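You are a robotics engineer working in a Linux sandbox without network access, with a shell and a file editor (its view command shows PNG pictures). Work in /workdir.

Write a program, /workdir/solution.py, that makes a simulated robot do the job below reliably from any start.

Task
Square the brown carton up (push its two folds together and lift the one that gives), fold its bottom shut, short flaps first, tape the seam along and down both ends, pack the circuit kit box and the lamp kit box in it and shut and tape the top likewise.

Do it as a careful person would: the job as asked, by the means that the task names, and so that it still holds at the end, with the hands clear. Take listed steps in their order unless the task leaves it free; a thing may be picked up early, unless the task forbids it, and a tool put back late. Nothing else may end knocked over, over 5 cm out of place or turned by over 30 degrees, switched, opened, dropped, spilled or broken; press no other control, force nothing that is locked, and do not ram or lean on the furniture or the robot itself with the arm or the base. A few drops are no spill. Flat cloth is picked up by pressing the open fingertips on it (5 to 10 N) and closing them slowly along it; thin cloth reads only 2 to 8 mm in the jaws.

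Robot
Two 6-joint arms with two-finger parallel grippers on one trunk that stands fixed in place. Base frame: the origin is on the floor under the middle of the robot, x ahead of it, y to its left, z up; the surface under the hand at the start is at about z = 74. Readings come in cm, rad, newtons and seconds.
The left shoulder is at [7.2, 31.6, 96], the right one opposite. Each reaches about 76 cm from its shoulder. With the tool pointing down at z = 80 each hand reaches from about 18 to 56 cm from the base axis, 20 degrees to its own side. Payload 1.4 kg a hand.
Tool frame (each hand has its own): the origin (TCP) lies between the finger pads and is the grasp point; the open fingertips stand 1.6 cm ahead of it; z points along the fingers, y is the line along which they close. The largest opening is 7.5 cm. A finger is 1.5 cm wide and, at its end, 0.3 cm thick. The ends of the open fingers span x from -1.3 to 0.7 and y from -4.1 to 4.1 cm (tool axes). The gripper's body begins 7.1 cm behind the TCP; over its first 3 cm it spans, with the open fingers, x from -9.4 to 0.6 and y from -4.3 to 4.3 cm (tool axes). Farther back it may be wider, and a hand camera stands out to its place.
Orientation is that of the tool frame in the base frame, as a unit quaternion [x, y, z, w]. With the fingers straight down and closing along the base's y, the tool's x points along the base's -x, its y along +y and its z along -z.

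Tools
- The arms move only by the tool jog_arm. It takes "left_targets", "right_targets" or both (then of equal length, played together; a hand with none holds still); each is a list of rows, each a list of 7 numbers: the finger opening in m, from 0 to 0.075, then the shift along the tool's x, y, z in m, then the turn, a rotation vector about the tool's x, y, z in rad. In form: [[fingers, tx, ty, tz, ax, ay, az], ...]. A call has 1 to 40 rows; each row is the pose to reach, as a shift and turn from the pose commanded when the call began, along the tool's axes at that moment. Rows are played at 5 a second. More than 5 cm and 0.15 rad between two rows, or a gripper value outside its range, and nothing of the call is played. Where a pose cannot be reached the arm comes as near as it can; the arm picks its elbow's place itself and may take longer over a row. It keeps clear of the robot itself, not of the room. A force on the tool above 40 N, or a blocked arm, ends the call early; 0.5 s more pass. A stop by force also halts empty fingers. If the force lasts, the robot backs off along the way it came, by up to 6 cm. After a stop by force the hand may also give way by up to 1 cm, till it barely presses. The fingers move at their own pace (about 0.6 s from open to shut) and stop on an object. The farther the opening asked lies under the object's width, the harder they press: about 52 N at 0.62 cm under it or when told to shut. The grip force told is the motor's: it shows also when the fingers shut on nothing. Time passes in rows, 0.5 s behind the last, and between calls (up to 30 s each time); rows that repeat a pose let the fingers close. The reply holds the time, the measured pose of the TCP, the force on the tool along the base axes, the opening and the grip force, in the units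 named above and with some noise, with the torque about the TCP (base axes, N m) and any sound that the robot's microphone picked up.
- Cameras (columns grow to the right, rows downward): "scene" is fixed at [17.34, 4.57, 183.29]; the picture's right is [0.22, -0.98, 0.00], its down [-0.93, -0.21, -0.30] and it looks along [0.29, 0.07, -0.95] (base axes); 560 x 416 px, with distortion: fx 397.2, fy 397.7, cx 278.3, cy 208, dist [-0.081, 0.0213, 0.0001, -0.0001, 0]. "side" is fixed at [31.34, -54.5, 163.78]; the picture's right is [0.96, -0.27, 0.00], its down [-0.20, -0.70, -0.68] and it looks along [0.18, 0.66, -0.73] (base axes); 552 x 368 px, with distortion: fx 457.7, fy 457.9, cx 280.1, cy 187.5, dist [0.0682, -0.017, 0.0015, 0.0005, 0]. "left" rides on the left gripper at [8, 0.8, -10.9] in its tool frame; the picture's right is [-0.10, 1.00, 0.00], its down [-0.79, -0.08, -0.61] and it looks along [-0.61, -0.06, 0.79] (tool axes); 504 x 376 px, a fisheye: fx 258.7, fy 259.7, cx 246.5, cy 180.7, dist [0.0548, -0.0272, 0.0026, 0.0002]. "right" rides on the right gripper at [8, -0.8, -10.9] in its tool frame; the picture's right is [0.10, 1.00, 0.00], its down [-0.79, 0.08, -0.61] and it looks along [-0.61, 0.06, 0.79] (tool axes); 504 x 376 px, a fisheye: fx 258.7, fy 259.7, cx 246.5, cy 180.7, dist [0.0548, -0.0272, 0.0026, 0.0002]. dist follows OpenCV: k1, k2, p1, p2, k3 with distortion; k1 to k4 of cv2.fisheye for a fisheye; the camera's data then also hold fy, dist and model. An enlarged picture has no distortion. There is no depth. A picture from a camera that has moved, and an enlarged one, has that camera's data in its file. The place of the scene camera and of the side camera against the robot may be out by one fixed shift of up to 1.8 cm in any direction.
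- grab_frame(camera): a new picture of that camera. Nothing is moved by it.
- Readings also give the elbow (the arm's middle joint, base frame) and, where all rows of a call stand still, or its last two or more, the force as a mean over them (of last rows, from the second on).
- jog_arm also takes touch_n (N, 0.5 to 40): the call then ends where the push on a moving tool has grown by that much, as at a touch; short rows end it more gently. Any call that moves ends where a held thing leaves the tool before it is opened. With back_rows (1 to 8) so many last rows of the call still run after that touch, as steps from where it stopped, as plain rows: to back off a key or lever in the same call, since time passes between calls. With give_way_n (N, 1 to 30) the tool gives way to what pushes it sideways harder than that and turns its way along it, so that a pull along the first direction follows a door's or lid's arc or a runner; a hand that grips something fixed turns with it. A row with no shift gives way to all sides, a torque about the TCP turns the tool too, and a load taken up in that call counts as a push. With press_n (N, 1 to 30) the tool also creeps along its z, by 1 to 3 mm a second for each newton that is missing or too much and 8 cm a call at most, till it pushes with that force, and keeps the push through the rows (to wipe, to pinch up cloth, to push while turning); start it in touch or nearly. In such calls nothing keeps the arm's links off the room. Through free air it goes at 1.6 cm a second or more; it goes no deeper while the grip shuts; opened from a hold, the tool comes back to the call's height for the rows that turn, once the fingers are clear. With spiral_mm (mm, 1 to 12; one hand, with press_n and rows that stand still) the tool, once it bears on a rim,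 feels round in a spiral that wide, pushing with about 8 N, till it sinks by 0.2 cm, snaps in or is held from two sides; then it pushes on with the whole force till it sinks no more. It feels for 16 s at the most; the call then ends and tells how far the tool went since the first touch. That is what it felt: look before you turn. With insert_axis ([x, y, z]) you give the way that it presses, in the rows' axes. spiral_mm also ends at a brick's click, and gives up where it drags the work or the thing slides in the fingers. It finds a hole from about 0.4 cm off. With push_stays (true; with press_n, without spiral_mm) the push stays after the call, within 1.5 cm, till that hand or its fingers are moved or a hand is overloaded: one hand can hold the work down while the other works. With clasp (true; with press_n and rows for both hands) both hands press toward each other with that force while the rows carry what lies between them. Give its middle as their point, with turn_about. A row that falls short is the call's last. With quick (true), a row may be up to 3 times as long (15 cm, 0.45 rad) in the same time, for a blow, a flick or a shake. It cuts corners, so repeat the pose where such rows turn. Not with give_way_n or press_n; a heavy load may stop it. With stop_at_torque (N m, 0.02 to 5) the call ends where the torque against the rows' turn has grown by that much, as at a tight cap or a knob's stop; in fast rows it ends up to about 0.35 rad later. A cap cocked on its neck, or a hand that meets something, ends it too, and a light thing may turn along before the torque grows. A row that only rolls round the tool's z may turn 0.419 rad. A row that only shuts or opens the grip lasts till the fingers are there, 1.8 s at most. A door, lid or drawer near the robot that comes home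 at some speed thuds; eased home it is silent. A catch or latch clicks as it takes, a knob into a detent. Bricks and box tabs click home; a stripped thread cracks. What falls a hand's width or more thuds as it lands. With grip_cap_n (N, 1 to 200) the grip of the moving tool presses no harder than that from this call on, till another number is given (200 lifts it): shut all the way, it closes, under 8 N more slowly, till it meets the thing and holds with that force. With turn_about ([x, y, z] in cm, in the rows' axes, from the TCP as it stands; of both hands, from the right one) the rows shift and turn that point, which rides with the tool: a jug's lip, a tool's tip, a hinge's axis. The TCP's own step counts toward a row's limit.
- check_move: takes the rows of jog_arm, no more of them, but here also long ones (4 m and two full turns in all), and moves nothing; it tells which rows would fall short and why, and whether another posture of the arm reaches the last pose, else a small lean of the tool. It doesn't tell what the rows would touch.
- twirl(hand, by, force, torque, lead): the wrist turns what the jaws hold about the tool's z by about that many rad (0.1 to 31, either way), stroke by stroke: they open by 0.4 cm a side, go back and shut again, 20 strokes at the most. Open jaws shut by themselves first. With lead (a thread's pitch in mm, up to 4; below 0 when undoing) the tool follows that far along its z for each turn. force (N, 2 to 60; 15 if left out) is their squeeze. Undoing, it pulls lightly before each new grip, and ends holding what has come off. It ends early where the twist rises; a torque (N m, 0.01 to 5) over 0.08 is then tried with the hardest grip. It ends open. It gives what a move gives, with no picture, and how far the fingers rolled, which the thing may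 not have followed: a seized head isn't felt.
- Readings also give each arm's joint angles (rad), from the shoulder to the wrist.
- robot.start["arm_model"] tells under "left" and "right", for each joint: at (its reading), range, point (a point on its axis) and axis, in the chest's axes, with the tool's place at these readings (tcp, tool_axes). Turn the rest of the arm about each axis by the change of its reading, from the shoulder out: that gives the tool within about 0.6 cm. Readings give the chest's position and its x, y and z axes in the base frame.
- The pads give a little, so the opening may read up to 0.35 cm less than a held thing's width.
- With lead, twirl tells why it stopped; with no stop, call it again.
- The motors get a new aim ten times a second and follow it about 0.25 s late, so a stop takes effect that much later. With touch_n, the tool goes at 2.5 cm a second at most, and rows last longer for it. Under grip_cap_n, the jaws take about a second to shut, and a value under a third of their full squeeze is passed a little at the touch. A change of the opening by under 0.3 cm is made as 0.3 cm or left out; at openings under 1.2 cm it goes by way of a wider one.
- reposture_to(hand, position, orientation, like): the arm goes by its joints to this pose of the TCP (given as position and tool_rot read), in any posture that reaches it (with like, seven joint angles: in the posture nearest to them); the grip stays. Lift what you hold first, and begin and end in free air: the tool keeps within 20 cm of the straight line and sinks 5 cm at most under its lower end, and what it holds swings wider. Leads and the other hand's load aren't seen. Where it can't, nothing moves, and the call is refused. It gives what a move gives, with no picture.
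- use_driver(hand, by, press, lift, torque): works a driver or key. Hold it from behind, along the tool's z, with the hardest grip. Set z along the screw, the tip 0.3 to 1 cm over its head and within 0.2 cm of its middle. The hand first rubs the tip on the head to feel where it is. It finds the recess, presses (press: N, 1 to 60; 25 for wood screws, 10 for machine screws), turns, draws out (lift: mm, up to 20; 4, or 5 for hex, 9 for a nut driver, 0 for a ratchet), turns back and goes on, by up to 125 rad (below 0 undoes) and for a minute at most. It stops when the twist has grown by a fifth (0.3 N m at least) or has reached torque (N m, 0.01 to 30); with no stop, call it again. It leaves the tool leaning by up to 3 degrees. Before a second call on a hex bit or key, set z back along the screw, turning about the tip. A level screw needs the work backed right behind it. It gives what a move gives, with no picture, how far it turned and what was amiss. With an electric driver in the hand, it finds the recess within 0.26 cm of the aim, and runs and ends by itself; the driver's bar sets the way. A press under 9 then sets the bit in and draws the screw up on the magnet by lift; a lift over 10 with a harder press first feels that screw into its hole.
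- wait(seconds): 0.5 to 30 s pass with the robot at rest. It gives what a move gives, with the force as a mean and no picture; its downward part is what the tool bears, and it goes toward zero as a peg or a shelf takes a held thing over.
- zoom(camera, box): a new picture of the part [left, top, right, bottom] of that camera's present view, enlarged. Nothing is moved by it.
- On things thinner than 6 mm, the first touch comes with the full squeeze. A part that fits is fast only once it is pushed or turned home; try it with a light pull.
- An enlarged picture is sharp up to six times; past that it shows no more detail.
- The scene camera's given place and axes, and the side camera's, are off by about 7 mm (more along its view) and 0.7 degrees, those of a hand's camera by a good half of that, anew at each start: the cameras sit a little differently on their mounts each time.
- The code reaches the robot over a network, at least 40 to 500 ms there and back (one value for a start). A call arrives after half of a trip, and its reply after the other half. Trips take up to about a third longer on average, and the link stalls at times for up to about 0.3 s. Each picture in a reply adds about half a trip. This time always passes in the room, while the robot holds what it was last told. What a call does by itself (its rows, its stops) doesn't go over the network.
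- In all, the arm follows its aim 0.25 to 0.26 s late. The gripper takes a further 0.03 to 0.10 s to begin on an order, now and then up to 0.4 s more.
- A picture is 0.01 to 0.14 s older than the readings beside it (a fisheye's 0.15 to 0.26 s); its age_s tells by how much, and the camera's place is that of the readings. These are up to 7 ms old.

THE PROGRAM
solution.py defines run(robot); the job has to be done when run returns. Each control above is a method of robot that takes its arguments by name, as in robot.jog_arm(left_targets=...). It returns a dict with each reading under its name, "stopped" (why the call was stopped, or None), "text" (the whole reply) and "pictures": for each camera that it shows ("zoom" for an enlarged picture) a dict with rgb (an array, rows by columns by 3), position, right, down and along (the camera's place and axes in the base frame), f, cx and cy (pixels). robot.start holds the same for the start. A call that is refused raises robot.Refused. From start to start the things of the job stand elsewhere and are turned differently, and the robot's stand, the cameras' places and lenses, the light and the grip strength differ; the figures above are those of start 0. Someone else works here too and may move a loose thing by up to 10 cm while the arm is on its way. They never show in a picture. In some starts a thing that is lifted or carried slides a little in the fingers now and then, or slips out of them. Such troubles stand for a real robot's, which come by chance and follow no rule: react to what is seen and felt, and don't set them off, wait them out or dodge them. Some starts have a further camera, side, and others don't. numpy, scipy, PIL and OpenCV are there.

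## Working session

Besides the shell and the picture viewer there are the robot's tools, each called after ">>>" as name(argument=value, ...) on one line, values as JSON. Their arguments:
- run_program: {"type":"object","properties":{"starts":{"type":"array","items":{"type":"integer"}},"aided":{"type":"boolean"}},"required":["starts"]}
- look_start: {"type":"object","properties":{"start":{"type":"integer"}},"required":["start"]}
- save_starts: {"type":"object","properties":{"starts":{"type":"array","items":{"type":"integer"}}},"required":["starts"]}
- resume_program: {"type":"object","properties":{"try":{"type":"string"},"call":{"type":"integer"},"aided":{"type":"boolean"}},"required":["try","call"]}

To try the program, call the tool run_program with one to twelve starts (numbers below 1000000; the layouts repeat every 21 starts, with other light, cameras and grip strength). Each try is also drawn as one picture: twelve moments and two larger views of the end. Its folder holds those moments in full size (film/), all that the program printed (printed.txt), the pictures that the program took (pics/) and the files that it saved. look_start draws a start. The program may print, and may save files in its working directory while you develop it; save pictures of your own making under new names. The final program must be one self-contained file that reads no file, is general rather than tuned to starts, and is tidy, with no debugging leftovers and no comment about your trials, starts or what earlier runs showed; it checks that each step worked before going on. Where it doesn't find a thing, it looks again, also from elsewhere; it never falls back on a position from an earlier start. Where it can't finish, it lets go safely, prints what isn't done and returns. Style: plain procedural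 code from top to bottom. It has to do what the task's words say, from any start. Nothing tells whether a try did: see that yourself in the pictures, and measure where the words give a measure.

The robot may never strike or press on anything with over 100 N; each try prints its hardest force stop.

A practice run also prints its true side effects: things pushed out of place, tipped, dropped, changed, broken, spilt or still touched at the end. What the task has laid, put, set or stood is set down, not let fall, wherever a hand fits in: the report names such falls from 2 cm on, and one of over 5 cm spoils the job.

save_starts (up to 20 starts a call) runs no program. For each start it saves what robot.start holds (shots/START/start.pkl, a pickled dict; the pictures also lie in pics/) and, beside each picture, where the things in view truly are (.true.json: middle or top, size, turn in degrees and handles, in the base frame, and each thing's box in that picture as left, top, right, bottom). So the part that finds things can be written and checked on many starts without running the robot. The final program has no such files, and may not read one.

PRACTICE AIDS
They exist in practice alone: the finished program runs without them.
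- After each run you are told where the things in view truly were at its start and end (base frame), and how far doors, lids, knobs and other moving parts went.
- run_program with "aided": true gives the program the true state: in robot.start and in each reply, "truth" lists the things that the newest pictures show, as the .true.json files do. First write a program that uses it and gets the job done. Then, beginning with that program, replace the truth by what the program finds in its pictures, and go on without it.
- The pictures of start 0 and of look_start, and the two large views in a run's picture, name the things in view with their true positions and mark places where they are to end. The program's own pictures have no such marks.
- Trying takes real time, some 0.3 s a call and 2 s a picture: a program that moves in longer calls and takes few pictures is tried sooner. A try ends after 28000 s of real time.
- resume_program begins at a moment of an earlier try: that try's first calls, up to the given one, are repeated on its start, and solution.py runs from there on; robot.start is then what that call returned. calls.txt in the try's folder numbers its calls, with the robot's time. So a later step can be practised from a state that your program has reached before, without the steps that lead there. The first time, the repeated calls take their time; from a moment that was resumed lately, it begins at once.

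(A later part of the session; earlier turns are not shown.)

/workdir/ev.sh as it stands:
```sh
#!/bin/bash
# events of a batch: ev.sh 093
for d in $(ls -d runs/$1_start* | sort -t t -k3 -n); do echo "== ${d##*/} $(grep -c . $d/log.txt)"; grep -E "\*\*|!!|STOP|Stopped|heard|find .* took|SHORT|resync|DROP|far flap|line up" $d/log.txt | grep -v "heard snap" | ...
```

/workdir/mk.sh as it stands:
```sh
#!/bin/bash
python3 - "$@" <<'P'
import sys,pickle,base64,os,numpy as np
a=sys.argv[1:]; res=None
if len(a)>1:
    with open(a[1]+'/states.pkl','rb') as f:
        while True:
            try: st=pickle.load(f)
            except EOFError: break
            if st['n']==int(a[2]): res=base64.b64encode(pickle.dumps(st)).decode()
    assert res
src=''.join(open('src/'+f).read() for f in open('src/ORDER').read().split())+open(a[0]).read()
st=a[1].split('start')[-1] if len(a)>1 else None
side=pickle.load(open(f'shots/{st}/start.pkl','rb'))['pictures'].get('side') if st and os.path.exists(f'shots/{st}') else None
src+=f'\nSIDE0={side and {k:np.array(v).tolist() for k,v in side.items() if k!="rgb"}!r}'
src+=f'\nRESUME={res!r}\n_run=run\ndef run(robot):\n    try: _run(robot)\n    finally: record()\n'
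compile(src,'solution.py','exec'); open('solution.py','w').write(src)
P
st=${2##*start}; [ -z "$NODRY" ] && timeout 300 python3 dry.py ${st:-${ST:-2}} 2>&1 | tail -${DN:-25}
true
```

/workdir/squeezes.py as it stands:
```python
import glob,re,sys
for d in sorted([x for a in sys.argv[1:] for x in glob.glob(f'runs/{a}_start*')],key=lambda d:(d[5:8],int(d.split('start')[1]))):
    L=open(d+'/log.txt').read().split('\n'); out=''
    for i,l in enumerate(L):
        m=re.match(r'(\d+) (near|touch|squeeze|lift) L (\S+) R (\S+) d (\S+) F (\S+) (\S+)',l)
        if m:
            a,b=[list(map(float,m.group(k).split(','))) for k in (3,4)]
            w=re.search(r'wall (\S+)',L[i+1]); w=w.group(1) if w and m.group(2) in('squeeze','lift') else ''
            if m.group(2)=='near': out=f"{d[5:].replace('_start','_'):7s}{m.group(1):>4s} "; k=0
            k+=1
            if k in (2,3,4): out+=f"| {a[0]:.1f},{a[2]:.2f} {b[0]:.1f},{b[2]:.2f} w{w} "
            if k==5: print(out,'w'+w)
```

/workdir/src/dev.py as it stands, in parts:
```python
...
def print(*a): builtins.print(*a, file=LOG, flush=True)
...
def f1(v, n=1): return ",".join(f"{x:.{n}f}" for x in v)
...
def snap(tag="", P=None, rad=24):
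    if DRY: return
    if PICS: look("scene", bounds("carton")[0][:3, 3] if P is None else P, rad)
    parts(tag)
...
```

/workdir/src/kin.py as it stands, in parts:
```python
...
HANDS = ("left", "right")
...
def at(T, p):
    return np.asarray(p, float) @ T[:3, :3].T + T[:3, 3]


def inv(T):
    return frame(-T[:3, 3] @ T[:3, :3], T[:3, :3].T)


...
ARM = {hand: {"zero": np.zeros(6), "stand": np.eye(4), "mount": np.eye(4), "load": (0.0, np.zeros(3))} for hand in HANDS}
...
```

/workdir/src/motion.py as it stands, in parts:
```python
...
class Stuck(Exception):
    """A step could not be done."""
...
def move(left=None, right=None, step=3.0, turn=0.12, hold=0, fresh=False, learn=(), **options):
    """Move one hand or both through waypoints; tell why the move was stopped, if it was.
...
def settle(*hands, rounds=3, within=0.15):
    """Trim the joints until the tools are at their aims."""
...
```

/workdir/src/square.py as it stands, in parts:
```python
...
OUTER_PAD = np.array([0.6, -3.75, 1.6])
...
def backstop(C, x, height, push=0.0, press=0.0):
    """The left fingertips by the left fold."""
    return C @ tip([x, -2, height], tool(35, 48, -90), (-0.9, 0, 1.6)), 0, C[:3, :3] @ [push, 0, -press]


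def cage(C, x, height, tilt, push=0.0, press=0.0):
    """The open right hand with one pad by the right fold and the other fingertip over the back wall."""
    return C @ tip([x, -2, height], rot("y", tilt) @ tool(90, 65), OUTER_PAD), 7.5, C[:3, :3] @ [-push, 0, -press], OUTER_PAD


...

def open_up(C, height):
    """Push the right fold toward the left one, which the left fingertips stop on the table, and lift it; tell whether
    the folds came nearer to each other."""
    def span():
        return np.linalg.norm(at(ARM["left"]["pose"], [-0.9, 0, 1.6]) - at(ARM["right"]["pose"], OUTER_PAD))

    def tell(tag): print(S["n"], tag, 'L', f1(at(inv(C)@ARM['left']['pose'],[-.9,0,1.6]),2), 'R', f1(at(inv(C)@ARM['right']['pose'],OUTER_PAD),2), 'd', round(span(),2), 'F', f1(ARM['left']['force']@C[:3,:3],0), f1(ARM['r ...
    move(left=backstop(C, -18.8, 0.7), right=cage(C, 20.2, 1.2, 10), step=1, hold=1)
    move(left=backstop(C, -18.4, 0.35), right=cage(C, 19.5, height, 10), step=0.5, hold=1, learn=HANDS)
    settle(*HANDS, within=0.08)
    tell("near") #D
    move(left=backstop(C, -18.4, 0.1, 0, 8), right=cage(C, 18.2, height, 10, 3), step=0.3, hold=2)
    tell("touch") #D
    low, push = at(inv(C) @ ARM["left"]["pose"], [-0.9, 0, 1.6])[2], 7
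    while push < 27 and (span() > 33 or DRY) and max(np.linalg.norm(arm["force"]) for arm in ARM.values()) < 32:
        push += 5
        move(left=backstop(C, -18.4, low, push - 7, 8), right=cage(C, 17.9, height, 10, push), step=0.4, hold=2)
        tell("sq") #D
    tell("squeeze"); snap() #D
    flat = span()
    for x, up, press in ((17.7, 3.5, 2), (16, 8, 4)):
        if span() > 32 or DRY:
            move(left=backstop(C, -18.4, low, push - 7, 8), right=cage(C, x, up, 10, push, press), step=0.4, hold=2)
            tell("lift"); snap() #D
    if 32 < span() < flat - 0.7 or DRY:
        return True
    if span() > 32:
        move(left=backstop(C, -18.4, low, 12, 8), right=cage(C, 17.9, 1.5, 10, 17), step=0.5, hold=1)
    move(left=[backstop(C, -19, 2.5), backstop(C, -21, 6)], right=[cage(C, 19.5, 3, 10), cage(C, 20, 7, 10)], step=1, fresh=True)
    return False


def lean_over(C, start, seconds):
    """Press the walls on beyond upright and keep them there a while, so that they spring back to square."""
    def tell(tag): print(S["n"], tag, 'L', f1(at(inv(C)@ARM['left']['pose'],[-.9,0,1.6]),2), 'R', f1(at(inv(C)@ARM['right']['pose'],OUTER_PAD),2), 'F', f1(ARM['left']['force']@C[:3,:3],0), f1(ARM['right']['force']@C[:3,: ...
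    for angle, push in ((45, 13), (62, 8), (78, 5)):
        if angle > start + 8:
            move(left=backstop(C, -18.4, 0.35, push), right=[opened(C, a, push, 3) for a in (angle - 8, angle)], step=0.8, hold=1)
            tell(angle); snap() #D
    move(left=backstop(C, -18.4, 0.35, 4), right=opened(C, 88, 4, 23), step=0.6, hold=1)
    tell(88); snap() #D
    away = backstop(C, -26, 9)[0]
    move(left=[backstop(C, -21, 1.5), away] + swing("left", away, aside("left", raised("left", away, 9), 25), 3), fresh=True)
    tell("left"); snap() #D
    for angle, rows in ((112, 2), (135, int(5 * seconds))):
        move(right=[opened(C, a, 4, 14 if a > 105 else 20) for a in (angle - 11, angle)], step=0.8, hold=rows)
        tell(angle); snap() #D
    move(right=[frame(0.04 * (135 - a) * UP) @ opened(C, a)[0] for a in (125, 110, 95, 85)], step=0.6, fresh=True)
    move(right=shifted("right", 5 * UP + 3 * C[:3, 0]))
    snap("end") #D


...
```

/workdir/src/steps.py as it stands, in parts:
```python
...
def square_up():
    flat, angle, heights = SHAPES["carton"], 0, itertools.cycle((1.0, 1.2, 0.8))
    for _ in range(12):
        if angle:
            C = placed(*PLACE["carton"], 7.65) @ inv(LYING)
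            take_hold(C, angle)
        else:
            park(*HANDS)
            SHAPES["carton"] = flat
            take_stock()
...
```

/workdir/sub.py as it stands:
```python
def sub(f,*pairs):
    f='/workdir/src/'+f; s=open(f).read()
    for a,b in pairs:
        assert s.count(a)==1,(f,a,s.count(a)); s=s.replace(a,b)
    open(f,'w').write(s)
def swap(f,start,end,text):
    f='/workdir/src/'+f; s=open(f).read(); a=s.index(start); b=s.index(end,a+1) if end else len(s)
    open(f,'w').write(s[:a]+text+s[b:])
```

>>> resume_program(try="097_start18", call=59, aided=true)

```text
start 18: the program ran to its end; ended at 146 s after 23 calls; force stops 0; side effects: none; picture: runs/105_start18/film.png
truly, at the start (base frame, cm): circuit kit box middle [41.7, 37.4, 77.2], turned -15.0 degrees; brown carton inside top [44.0, 19.7, 81.8], turned -124.0 degrees; lamp kit box middle [47.3, 52.9, 77.2], turned -13.0 degrees; brown carton right bottom flap middle [30.4, 6.5, 74.4], turned to -0.0 degrees (shut 90.0, open 0.0); brown carton back bottom flap middle [32.0, 9.7, 75.1], turned to 0.0 degrees (shut 90.0, open 0.0); brown carton back wall middle [39.4, 4.7, 75.1], turned to 178.0 degrees (shut 90.0, open 0.0); brown carton back top flap middle [46.8, -0.2, 75.1], turned to 0.0 degrees (shut 90.0, open 0.0); brown carton front bottom flap middle [40.3, 22.1, 74.2], turned to 0.0 degrees (shut 90.0, open 0.0); brown carton left bottom flap middle [42.6, 24.8, 74.8], turned to 0.0 degrees (shut 90.0, open 0.0); brown carton left wall middle [49.7, 20.1, 74.8], turned to 2.0 degrees (shut 90.0, open 0.0); brown carton front top flap middle [55.1, 12.3, 74.2], turned to 0.0 degrees (shut 90.0, open 0.0); red tape gun middle [53.3, -19.6, 76.9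], turned 31.0 degrees; brown carton left top flap middle [56.7, 15.4, 74.8], turned to 0.0 degrees (shut 90.0, open 0.0)
truly, at the end (base frame, cm): brown carton middle [45.1, 6.4, 74.2], turned -120.0 degrees; circuit kit box middle [41.7, 37.4, 77.2], turned -15.0 degrees; brown carton inside top [41.3, 8.7, 81.8], turned -120.0 degrees; lamp kit box middle [47.3, 52.9, 77.2], turned -13.0 degrees; brown carton back wall middle [45.2, 6.7, 89.5], turned to 89.1 degrees (shut 90.0, open 0.0); brown carton back bottom flap middle [37.6, 11.1, 89.5], turned to 0.0 degrees (shut 90.0, open 0.0); brown carton right wall middle [39.6, -3.1, 81.9], turned to 90.9 degrees (shut 90.0, open 0.0); brown carton right bottom flap middle [32.2, 1.1, 81.9], turned to -0.0 degrees (shut 90.0, open 0.0); brown carton back top flap middle [52.9, 2.2, 89.5], turned to 0.5 degrees (shut 90.0, open 0.0); brown carton right top flap middle [46.9, -7.4, 81.9], turned to -0.1 degrees (shut 90.0, open 0.0); brown carton front bottom flap middle [37.4, 10.9, 74.2], turned to 0.1 degrees (shut 90.0, open 0.0); brown carton left wall middle [50.8, 16.2, 81.9], turned to 90.9 degrees (shut 90.0, open 0.0); brown carton left bottom flap middle [43.4, 20.5, 81.9], turned to 0.1 degrees (shut 90.0, open 0.0); brown carton front top flap middle [52.8, 2.0, 74.2], turned to 0.1 degrees (shut 90.0, open 0.0); brown carton left top flap middle [58.1, 12.0, 81.9], turned to 0.0 degrees (shut 90.0, open 0.0); red tape gun middle [53.3, -19.6, 76.9], turned 31.0 degrees
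truly, parts that move: brown carton right bottom flap turns from 90 (shut) to 0 (open) degrees: -0 at the start, -0 to -0 on the way, -0 at the end; brown carton back bottom flap turns from 90 (shut) to 0 (open) degrees: 0 at the start, 0 to 0 on the way, 0 at the end; brown carton back wall turns from 90 (shut) to 0 (open) degrees: 178 at the start, 45 to 178 on the way, 89.1 at the end; brown carton back top flap turns from 90 (shut) to 0 (open) degrees: 0 at the start, 0 to 0.6 on the way, 0.5 at the end; brown carton front bottom flap turns from 90 (shut) to 0 (open) degrees: 0 at the start, 0 to 0.1 on the way, 0.1 at the end; brown carton left bottom flap turns from 90 (shut) to 0 (open) degrees: 0 at the start, 0 to 0.4 on the way, 0.1 at the end; brown carton left wall turns from 90 (shut) to 0 (open) degrees: 2 at the start, 2 to 135.1 on the way, 90.9 at the end; brown carton front top flap turns from 90 (shut) to 0 (open) degrees: 0 at the start, 0 to 0.1 on the way, 0.1 at the end
64 near L -18.32,-1.91,0.48 R 19.77,-2.05,0.93 d 38.1 F -6,2,7 -1,1,-1
65 touch L -18.36,-1.98,0.22 R 19.56,-2.04,0.96 d 37.93 F -7,-0,15 12,-0,2
66 sq L -18.23,-1.96,0.24 R 19.22,-1.98,1.02 d 37.46 F -11,-2,16 20,-1,-0
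67 sq L -17.98,-2.01,0.31 R 19.05,-1.92,1.14 d 37.04 F -13,-6,16 23,-1,-2
[68] STOP stopped in row 4 (right hand): the arm was blocked (hand on something outside); the commanded pose is now the measured one
resync left 0.0,0.0,0.0
resync right 0.0,0.0,0.0
70 sq L -18.41,-1.75,0.60 R 19.87,-2.08,0.97 d 38.29 F 1,-2,2 2,-0,-1
71 sq L -17.59,-2.03,0.45 R 19.10,-1.81,1.19 d 36.69 F -20,-1,10 19,-0,0
71 squeeze L -17.59,-2.03,0.45 R 19.10,-1.81,1.19 d 36.69 F -20,-1,10 19,-0,0
[71]  c 41.3,-0.5,74.7 y-121 t0 wall - 2 b(lrfb) 0 -0 0 0 t(lrfb) 0 - 0 0
72 lift L -17.62,-2.01,0.44 R 18.90,-1.76,3.33 d 36.63 F -19,0,10 21,1,-5
[72]  c 41.4,-0.4,75.7 y-121 t3 wall - 2 b(lrfb) 0 -0 0 0 t(lrfb) 0 - 0 0
73 lift L -17.70,-2.00,0.43 R 17.08,-1.81,8.01 d 35.59 F -20,-1,11 21,-0,4
[73]  c 41.8,0.4,78.1 y-121 t0 wall - 30 b(lrfb) 0 -0 0 0 t(lrfb) 0 - 0 0
True
74 45 L -18.06,-1.79,0.61 R 15.99,-1.78,9.73 F -13,-1,4 18,-0,6
[74]  c 42.2,0.9,79.1 y-121 t0 wall - 38 b(lrfb) 0 -0 0 0 t(lrfb) 0 - 0 0
75 62 L -18.30,-1.78,0.63 R 12.82,-1.78,12.57 F -12,1,3 17,0,12
[75]  c 43.0,2.3,80.6 y-121 t0 wall - 55 b(lrfb) 0 -0 0 0 t(lrfb) 0 - 0 0
76 78 L -18.58,-1.69,0.56 R 7.12,-1.65,14.81 F -5,-4,3 8,-3,22
[76]  c 44.6,4.9,81.8 y-121 t0 wall - 80 b(lrfb) 0 -0 0 0 t(lrfb) 0 - 0 0
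77 88 L -18.38,-1.95,0.37 R 1.32,-1.93,14.42 F 1,-5,1 2,1,16
[77]  c 46.0,7.4,81.6 y-120 t0 wall - 106 b(lrfb) 0 -0 0 0 t(lrfb) 0 - 0 0
78 left L -45.00,-13.24,17.16 R 1.05,-1.94,14.37 F 0,0,-2 -1,1,12
[78]  c 46.1,7.5,81.6 y-120 t0 wall - 107 b(lrfb) 0 -0 0 0 t(lrfb) 0 - 0 0
79 112 L -44.94,-13.33,17.26 R -3.58,-2.61,12.57 F 2,-1,-2 7,-1,2
[79]  c 47.2,9.4,80.5 y-120 t0 wall - 126 b(lrfb) 0 -0 0 0 t(lrfb) 0 - 0 0
80 135 L -44.95,-13.32,17.31 R -5.70,-2.29,10.45 F -0,-0,-1 6,-3,27
[80]  c 47.7,10.2,79.7 y-120 t0 wall - 135 b(lrfb) 0 -0 0 0 t(lrfb) 0 - 0 0
[82] end c 45.0,5.8,81.8 y-120 t0 wall - 91 b(lrfb) 0 -0 0 0 t(lrfb) 0 - 0 0
```

```bash
cd /workdir && python3 - <<'E'
from sub import *
swap('square.py','def open_up(','def lean_over(','''def open_up(C, height):
    """Push the right fold toward the left one, which the left fingertips stop on the table, and lift it; tell whether
    the folds came nearer to each other."""
    def ends():
        return at(inv(C) @ ARM["left"]["pose"], [-0.9, 0, 1.6]), at(inv(C) @ ARM["right"]["pose"], OUTER_PAD)

    def span():
        return np.linalg.norm(np.subtract(*ends()))

    def tell(tag): print(S["n"], tag, 'L', f1(ends()[0],2), 'R', f1(ends()[1],2), 'd', round(span(),2), 'F', f1(ARM['left']['force']@C[:3,:3],0), f1(ARM['right']['force']@C[:3,:3],0)) #D
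    move(left=backstop(C, -18.8, 0.7), right=cage(C, 20.2, 1.2, 10), step=1, hold=1)
    move(left=backstop(C, -18.4, 0.35), right=cage(C, 19.5, height, 10), step=0.5, hold=1, learn=HANDS)
    settle(*HANDS, within=0.08)
    tell("near") #D
    move(left=backstop(C, -18.4, 0.1, 0, 8), right=cage(C, 18.4, height, 10, 3), step=0.3, hold=2)
    tell("touch") #D
    low, push = ends()[0][2], 7
    while push < 27 and (span() > 33 or DRY) and max(np.linalg.norm(arm["force"]) for arm in ARM.values()) < 32:
        push, fold = push + 5, max(17.7, ends()[1][0] - 0.5)
        move(left=backstop(C, -18.4, low, push - 7, 8), right=cage(C, fold, height, 10, push), step=0.4, hold=2)
    tell("squeeze"); snap() #D
    flat, fold = span(), ends()[1][0]
    for inward, up, press in ((0.4, 3.5, 2), (2, 8, 4)):
        if span() > 32 or DRY:
            move(left=backstop(C, -18.4, low, push - 7, 8), right=cage(C, fold - inward, up, 10, push, press), step=0.4, hold=2)
            tell("lift"); snap() #D
    if 32 < span() < flat - 0.7 or DRY:
        return True
    if span() > 32:
        move(left=backstop(C, -18.4, low, 12, 8), right=cage(C, fold, 1.5, 10, 17), step=0.5, hold=1)
    move(left=[backstop(C, -19, 2.5), backstop(C, -21, 6)], right=[cage(C, 20, 3, 10), cage(C, 20.5, 7, 10)], step=1, fresh=True)
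    return False


''')
E
cat > e106.py <<'E'

_run0 = run
def stand_up(): raise Stuck("enough")
def stand_clear(): pass
E
./mk.sh e106.py | tail -3
```

```text
Stopped: enough. Not done: stand it bottom up, fold the bottom shut, tape the bottom, pack the kit boxes, fold the top shut, tape the top.
Stopped: enough. Not done: stand it bottom up, fold the bottom shut, tape the bottom, pack the kit boxes, fold the top shut, tape the top.
dry ok, calls to 29
```

```bash
cd /workdir && NODRY=1 ./mk.sh none.py
```

```text
(no output)
```

>>> run_program(starts=[50,43,45], aided=true)

```text
start 50: the program ran to its end; ended at 882 s after 437 calls; force stops 0; side effects: none; picture: runs/106_start50/film.png
truly, at the start (base frame, cm): brown carton middle [47.9, 15.3, 74.2], turned -24.0 degrees; circuit kit box middle [43.7, 34.5, 77.2], turned -5.0 degrees; brown carton inside top [46.1, 11.2, 81.8], turned -24.0 degrees; lamp kit box middle [50.2, 45.1, 77.2], turned -23.0 degrees; red tape gun middle [53.6, -20.3, 76.9], turned -6.0 degrees; scrap tray middle [56.5, -58.0, 75.5], turned -90.0 degrees
truly, at the end (base frame, cm): brown carton middle [39.8, 0.1, 79.2], turned 15.0 degrees; circuit kit box middle [40.2, -5.5, 78.0], turned -162.0 degrees; brown carton inside top [41.8, -7.3, 74.8], turned 15.0 degrees; lamp kit box middle [41.6, -12.7, 78.0], turned -165.0 degrees; scrap tray middle [56.5, -58.0, 75.5], turned -90.0 degrees; brown carton left top flap middle [34.6, -9.2, 83.9], turned to 90.0 degrees (shut 90.0, open 0.0); brown carton left wall middle [30.9, -10.2, 79.2], turned to 90.1 degrees (shut 90.0, open 0.0); brown carton back wall middle [43.6, -14.8, 79.2], turned to 89.9 degrees (shut 90.0, open 0.0); brown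 carton back top flap middle [42.7, -11.1, 84.3], turned to 90.2 degrees (shut 90.0, open 0.0)
truly, parts that move: brown carton left top flap turns from 90 (shut) to 0 (open) degrees: 0 at the start, 0 to 104.3 on the way, 90 at the end; brown carton left wall turns from 90 (shut) to 0 (open) degrees: 2 at the start, 2 to 135.1 on the way, 90.1 at the end; brown carton left bottom flap turns from 90 (shut) to 0 (open) degrees: 0 at the start, 0 to 125.3 on the way, 89.7 at the end; brown carton front top flap turns from 90 (shut) to 0 (open) degrees: 0 at the start, -1.7 to 90.3 on the way, 90.3 at the end; brown carton front bottom flap turns from 90 (shut) to 0 (open) degrees: 0 at the start, 0 to 90.3 on the way, 90 at the end; brown carton back bottom flap turns from 90 (shut) to 0 (open) degrees: 0 at the start, -1.7 to 90.3 on the way, 90 at the end; brown carton right bottom flap turns from 90 (shut) to 0 (open) degrees: -0 at the start, -0.1 to 124.1 on the way, 89.7 at the end; brown carton back wall turns from 90 (shut) to 0 (open) degrees: 178 at the start, 45 to 178 on the way, 89.9 at the end

start 43: the program ran to its end; ended at 909 s after 452 calls; force stops 0; side effects: none; picture: runs/106_start43/film.png
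truly, at the start (base frame, cm): brown carton middle [49.8, -10.2, 74.2], turned -59.0 degrees; circuit kit box middle [51.1, 13.4, 77.2], turned 169.0 degrees; brown carton inside top [45.9, -12.5, 81.8], turned -59.0 degrees; lamp kit box middle [48.2, 24.9, 77.2], turned 20.0 degrees; brown carton left bottom flap middle [40.7, -11.6, 74.8], turned to 0.0 degrees (shut 90.0, open 0.0); brown carton front bottom flap middle [42.2, -14.8, 74.2], turned to 0.0 degrees (shut 90.0, open 0.0); brown carton left wall middle [47.9, -7.2, 74.8], turned to 2.0 degrees (shut 90.0, open 0.0); brown carton back bottom flap middle [49.9, -27.6, 75.1], turned to 0.0 degrees (shut 90.0, open 0.0); brown carton left top flap middle [55.2, -2.8, 74.8], turned to 0.0 degrees (shut 90.0, open 0.0); brown carton right bottom flap middle [52.1, -30.4, 74.4], turned to -0.0 degrees (shut 90.0, open 0.0); brown carton front top flap middle [57.3, -5.6, 74.2], turned to 0.0 degrees (shut 90.0, open 0.0); brown carton back wall middle [57.5, -23.0, 75.1], turned to 178.0 degrees (shut 90.0, open 0.0); brown carton back top flap middle [65.1, -18.4, 75.1], turned to 0.0 degrees (shut 90.0, open 0.0)
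truly, at the end (base frame, cm): brown carton middle [47.1, -11.4, 79.2], turned -4.0 degrees; circuit kit box middle [45.4, -24.0, 78.0], turned -4.0 degrees; brown carton inside top [46.5, -19.0, 74.8], turned -4.0 degrees; brown carton left top flap middle [39.3, -18.5, 83.9], turned to 90.0 degrees (shut 90.0, open 0.0); brown carton back wall middle [46.3, -26.7, 79.2], turned to 91.2 degrees (shut 90.0, open 0.0); brown carton back top flap middle [46.6, -22.9, 84.3], turned to 90.1 degrees (shut 90.0, open 0.0); brown carton left wall middle [35.5, -18.3, 79.2], turned to 88.8 degrees (shut 90.0, open 0.0); brown carton left bottom flap middle [39.3, -18.5, 74.5], turned to 89.7 degrees (shut 90.0, open 0.0); brown carton back bottom flap middle [46.6, -22.9, 74.2], turned to 90.0 degrees (shut 90.0, open 0.0); brown carton front top flap middle [46.8, -15.2, 84.3], turned to 90.3 degrees (shut 90.0, open 0.0); red tape gun middle [59.4, -46.1, 76.9], turned 9.0 degrees; brown carton right top flap middle [54.0, -19.6, 83.9], turned to 90.0 degrees (shut 90.0, open 0.0)
truly, parts that move: brown carton left bottom flap turns from 90 (shut) to 0 (open) degrees: 0 at the start, 0 to 124.3 on the way, 89.7 at the end; brown carton front bottom flap turns from 90 (shut) to 0 (open) degrees: 0 at the start, -1.4 to 90.3 on the way, 90 at the end; brown carton left wall turns from 90 (shut) to 0 (open) degrees: 2 at the start, 2 to 135.1 on the way, 88.8 at the end; brown carton back bottom flap turns from 90 (shut) to 0 (open) degrees: 0 at the start, -1.7 to 90.3 on the way, 90 at the end; brown carton left top flap turns from 90 (shut) to 0 (open) degrees: 0 at the start, 0 to 102.4 on the way, 90 at the end; brown carton right bottom flap turns from 90 (shut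) to 0 (open) degrees: -0 at the start, -0.1 to 118.4 on the way, 89.7 at the end; brown carton front top flap turns from 90 (shut) to 0 (open) degrees: 0 at the start, -2.9 to 90.3 on the way, 90.3 at the end; brown carton back wall turns from 90 (shut) to 0 (open) degrees: 178 at the start, 45 to 178 on the way, 91.2 at the end

start 45: the program ran to its end; ended at 933 s after 476 calls; force stops 0; side effects: none; picture: runs/106_start45/film.png
truly, at the start (base frame, cm): brown carton middle [47.0, 9.5, 74.2], turned -90.0 degrees; circuit kit box middle [49.5, 28.0, 77.2], turned 2.0 degrees; brown carton inside top [42.5, 9.5, 81.8], turned -90.0 degrees; lamp kit box middle [50.0, 35.8, 77.2], turned 173.0 degrees; brown carton back bottom flap middle [38.1, -5.5, 75.1], turned to 0.0 degrees (shut 90.0, open 0.0); brown carton front bottom flap middle [38.1, 9.5, 74.2], turned to 0.0 degrees (shut 90.0, open 0.0); brown carton left bottom flap middle [38.5, 13.0, 74.8], turned to 0.0 degrees (shut 90.0, open 0.0); brown carton back wall middle [47.0, -5.5, 75.1], turned to 178.0 degrees (shut 90.0, open 0.0); brown carton left wall middle [47.0, 13.0, 74.8], turned to 2.0 degrees (shut 90.0, open 0.0); brown carton back top flap middle [55.9, -5.5, 75.1], turned to 0.0 degrees (shut 90.0, open 0.0); brown carton front top flap middle [55.9, 9.5, 74.2], turned to 0.0 degrees (shut 90.0, open 0.0); brown carton left top flap middle [55.5, 13.0, 74.8], turned to 0.0 degrees (shut 90.0, open 0.0); red tape gun middle [50.4, -29.6, 76.9], turned 10.0 degrees
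truly, at the end (base frame, cm): brown carton middle [43.6, -5.7, 79.2], turned 8.0 degrees; circuit kit box middle [44.3, -18.5, 78.0], turned -172.0 degrees; lamp kit box middle [43.6, -11.1, 78.0], turned 13.0 degrees; brown carton left top flap middle [37.4, -14.3, 83.9], turned to 90.0 degrees (shut 90.0, open 0.0); brown carton left wall middle [33.6, -14.8, 79.2], turned to 89.5 degrees (shut 90.0, open 0.0); brown carton back wall middle [45.8, -20.9, 79.2], turned to 90.5 degrees (shut 90.0, open 0.0); brown carton back top flap middle [45.3, -17.2, 84.3], turned to 90.1 degrees (shut 90.0, open 0.0); red tape gun middle [52.1, -29.5, 76.9], turned 10.0 degrees; scrap tray middle [56.5, -63.0, 75.5], turned -90.0 degrees; brown carton left bottom flap middle [37.4, -14.3, 74.5], turned to 89.7 degrees (shut 90.0, open 0.0); brown carton back bottom flap middle [45.3, -17.2, 74.2], turned to 90.0 degrees (shut 90.0, open 0.0)
truly, parts that move: brown carton back bottom flap turns from 90 (shut) to 0 (open) degrees: 0 at the start, -1.7 to 90.3 on the way, 90 at the end; brown carton front bottom flap turns from 90 (shut) to 0 (open) degrees: 0 at the start, -1.5 to 90.3 on the way, 90 at the end; brown carton left bottom flap turns from 90 (shut) to 0 (open) degrees: 0 at the start, 0 to 122.7 on the way, 89.7 at the end; brown carton back wall turns from 90 (shut) to 0 (open) degrees: 178 at the start, 45 to 178 on the way, 90.5 at the end; brown carton left wall turns from 90 (shut) to 0 (open) degrees: 2 at the start, 2 to 135.1 on the way, 89.5 at the end; brown carton back top flap turns from 90 (shut) to 0 (open) degrees: 0 at the start, -0.3 to 90.3 on the way, 90.1 at the end; brown carton front top flap turns from 90 (shut) to 0 (open) degrees: 0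 at the start, -2.4 to 90.3 on the way, 90.3 at the end; brown carton left top flap turns from 90 (shut) to 0 (open) degrees: 0 at the start, 0 to 102.2 on the way, 90 at the end
```

```bash
cd /workdir; ./ev.sh 106; python3 squeezes.py 106; cat tapes.py | head -30; python3 tapes.py 106 | cut -c1-220
```

```text
== 106_start43 296
== 106_start45 311
!! [0] left margin 0.3 clear 6.8 [-9.  5. 87. 87.  0. -9.]
!! [140] left margin 47.1 clear -0.4 [ 11.  37. 127.  -7. -35. -38.]
== 106_start50 286
[310] ** circuit kit box moved 1.0,0.0,0.0 tilt 0
106_43   80 | -18.4,0.16 19.3,1.00 w | -17.9,0.52 18.1,1.32 w- | -17.9,0.51 17.9,3.79 w-  w-
106_43  103 | -19.0,-0.15 18.8,1.23 w | -18.5,0.12 17.6,1.62 w- | -18.5,0.11 17.1,3.98 w-  w-
106_45  118 | -18.5,0.03 19.1,0.78 w | -18.0,0.15 18.2,0.96 w2 | -18.1,0.15 17.9,3.29 w11  w32
106_50   84 | -18.3,0.33 19.6,1.09 w | -18.0,0.54 18.7,1.07 w- | -18.0,0.54 18.4,3.39 w-  w-
import glob,re
for d in sorted(glob.glob('runs/'+__import__('sys').argv[1]+'_start*'),key=lambda d:(d[5:8],int(d.split('start')[1]))):
    cur=None
    for l in open(d+'/log.txt'):
        m=re.match(r'\[(\d+)\] (ready|press [-\d.]+|up|high|over|land|press|top|held|edge|corner|down|tilt) (roller true (\S+) l(\S+) read (\S+) l(\S+) F(\S+) dc(\S+) z(\S+) y(\S+))? ?(.*)',l)
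        if not m or not m.group(3): continue
        tag=m.group(2); snd=m.group(12); n=len(re.findall('rip',snd))
        if tag=='ready': cur=f"{d[5:]:12s}{m.group(1):>4s} h{m.group(4).split(',')[2]} y{m.group(4).split(',')[1]} "; 
        if cur is None: continue
        if tag.startswith('press '): cur+=f"{tag[6:-2]}{'*'*n} "
        elif tag=='up': cur+=f"u{m.group(4).split(',')[0][1:]}/{m.group(4).split(',')[2]}{'*'*n} "
        elif tag=='high': cur+=f"H{'*'*n} "
        elif tag=='over': cur+=f"O{'*'*n} | "
        elif tag=='edge': cur+=f"y{m.group(4).split(',')[1]} "
        elif tag=='down': cur+=f"d{m.group(4).split(',')[2]}{'*'*n} "
        elif tag=='tilt':
            cur+='S' if 'snap' in snd else 't'
            if 'snap' in snd: print(cur); cur=None
    if cur: print(cur,'...')
106_start43  193 h-4.3 y-1.3 4 7 9 11* u12.6/-3.2* u12.7/-1.8* u12.7/-0.5 H* O | y-1.2 -4 -7* d-3.5 d-5.4* tS
106_start43  394 h-3.8 y-0.0 4 7* u12.6/-2.6 u12.5/-1.3* u7.3/0.9* H O | y-0.2 -4 -7* d-3.9 d-5.0* tS
106_start45  221 h-4.5 y-0.2 4 7* u12.7/-2.7 u12.5/-1.4* u11.7/0.8* H O | y-0.2 -4 -7* d-3.6 d-5.1* tS
106_start45  419 h-4.1 y-0.8 4 7* u12.5/-3.0 u12.6/-1.5* u11.7/0.4* H O | y-0.9 -4* d-4.5* d-5.8* tS
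106_start50  178 h-3.9 y-0.9 4 7 9 11* u12.5/-2.8 u12.6/-1.7* u11.5/0.9* H O | y-0.4 -4* d-4.8 d-6.6 tS
106_start50  380 h-3.8 y-1.0 4 7* u12.6/-2.9 u12.6/-1.7* u11.7/0.5* H O | y-0.5 -4 -7* d-4.2 d-5.5* S
```

```bash
cd /workdir && python3 - <<'E'
from sub import *
sub('square.py',('''    move(left=backstop(C, -18.8, 0.7), right=cage(C, 20.2, 1.2, 10), step=1, hold=1)
    move(left=backstop(C, -18.4, 0.35), right=cage(C, 19.5, height, 10), step=0.5, hold=1, learn=HANDS)
''','''    move(left=backstop(C, -18.8, 0.7), right=cage(C, 20.3, 1.2, 13), step=1, hold=1)
    move(left=backstop(C, -18.4, 0.35), right=cage(C, 20.3, 0, 13, 0, 7), step=0.4, hold=2, learn=HANDS)
    tell("table") #D
    height += np.clip(ends()[1][2], -0.3, 0.45)
    move(right=cage(C, 19.5, height, 10), step=0.5, hold=1)
'''),('''    """Push the right fold toward the left one, which the left fingertips stop on the table, and lift it; tell whether
    the folds came nearer to each other."""''','''    """Feel for the table, push the right fold at a height above it toward the left one, which the left fingertips stop,
    and lift it; tell whether the folds came nearer to each other."""'''))
sub('steps.py',('(1.0, 1.2, 0.8)','(1.05, 1.25, 0.85)'))
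E
cat > squeezes.py <<'E'
import glob,re,sys
for d in sorted([x for a in sys.argv[1:] for x in glob.glob(f'runs/{a}_start*')],key=lambda d:(d[5:8],int(d.split('start')[1]))):
    out=''
    for l in open(d+'/log.txt'):
        m=re.match(r'(\d+) (table|near|touch|squeeze|lift) L (\S+) R (\S+) d (\S+) F (\S+) (\S+)',l)
        if m:
            a,b=[list(map(float,m.group(k).split(','))) for k in (3,4)]; t=m.group(2)
            if t=='table': out+=f"\n{d[5:].replace('_start','_'):7s}{m.group(1):>4s} e{b[2]:.2f} "; e=b[2]
            if t=='touch': out+=f"| L{a[2]:.2f} R{b[2]-e:.2f} "
            if t=='squeeze': out+=f"| {a[0]:.1f},{a[2]:.2f} {b[0]:.1f},{b[2]-e:.2f} F{m.group(7).split(',')[0]} d{m.group(5)} "
            if t=='lift': out+=f"{m.group(5)} "
    print(out[1:])
E
./mk.sh none.py | tail -1
```

```text
dry ok, calls to 266
```

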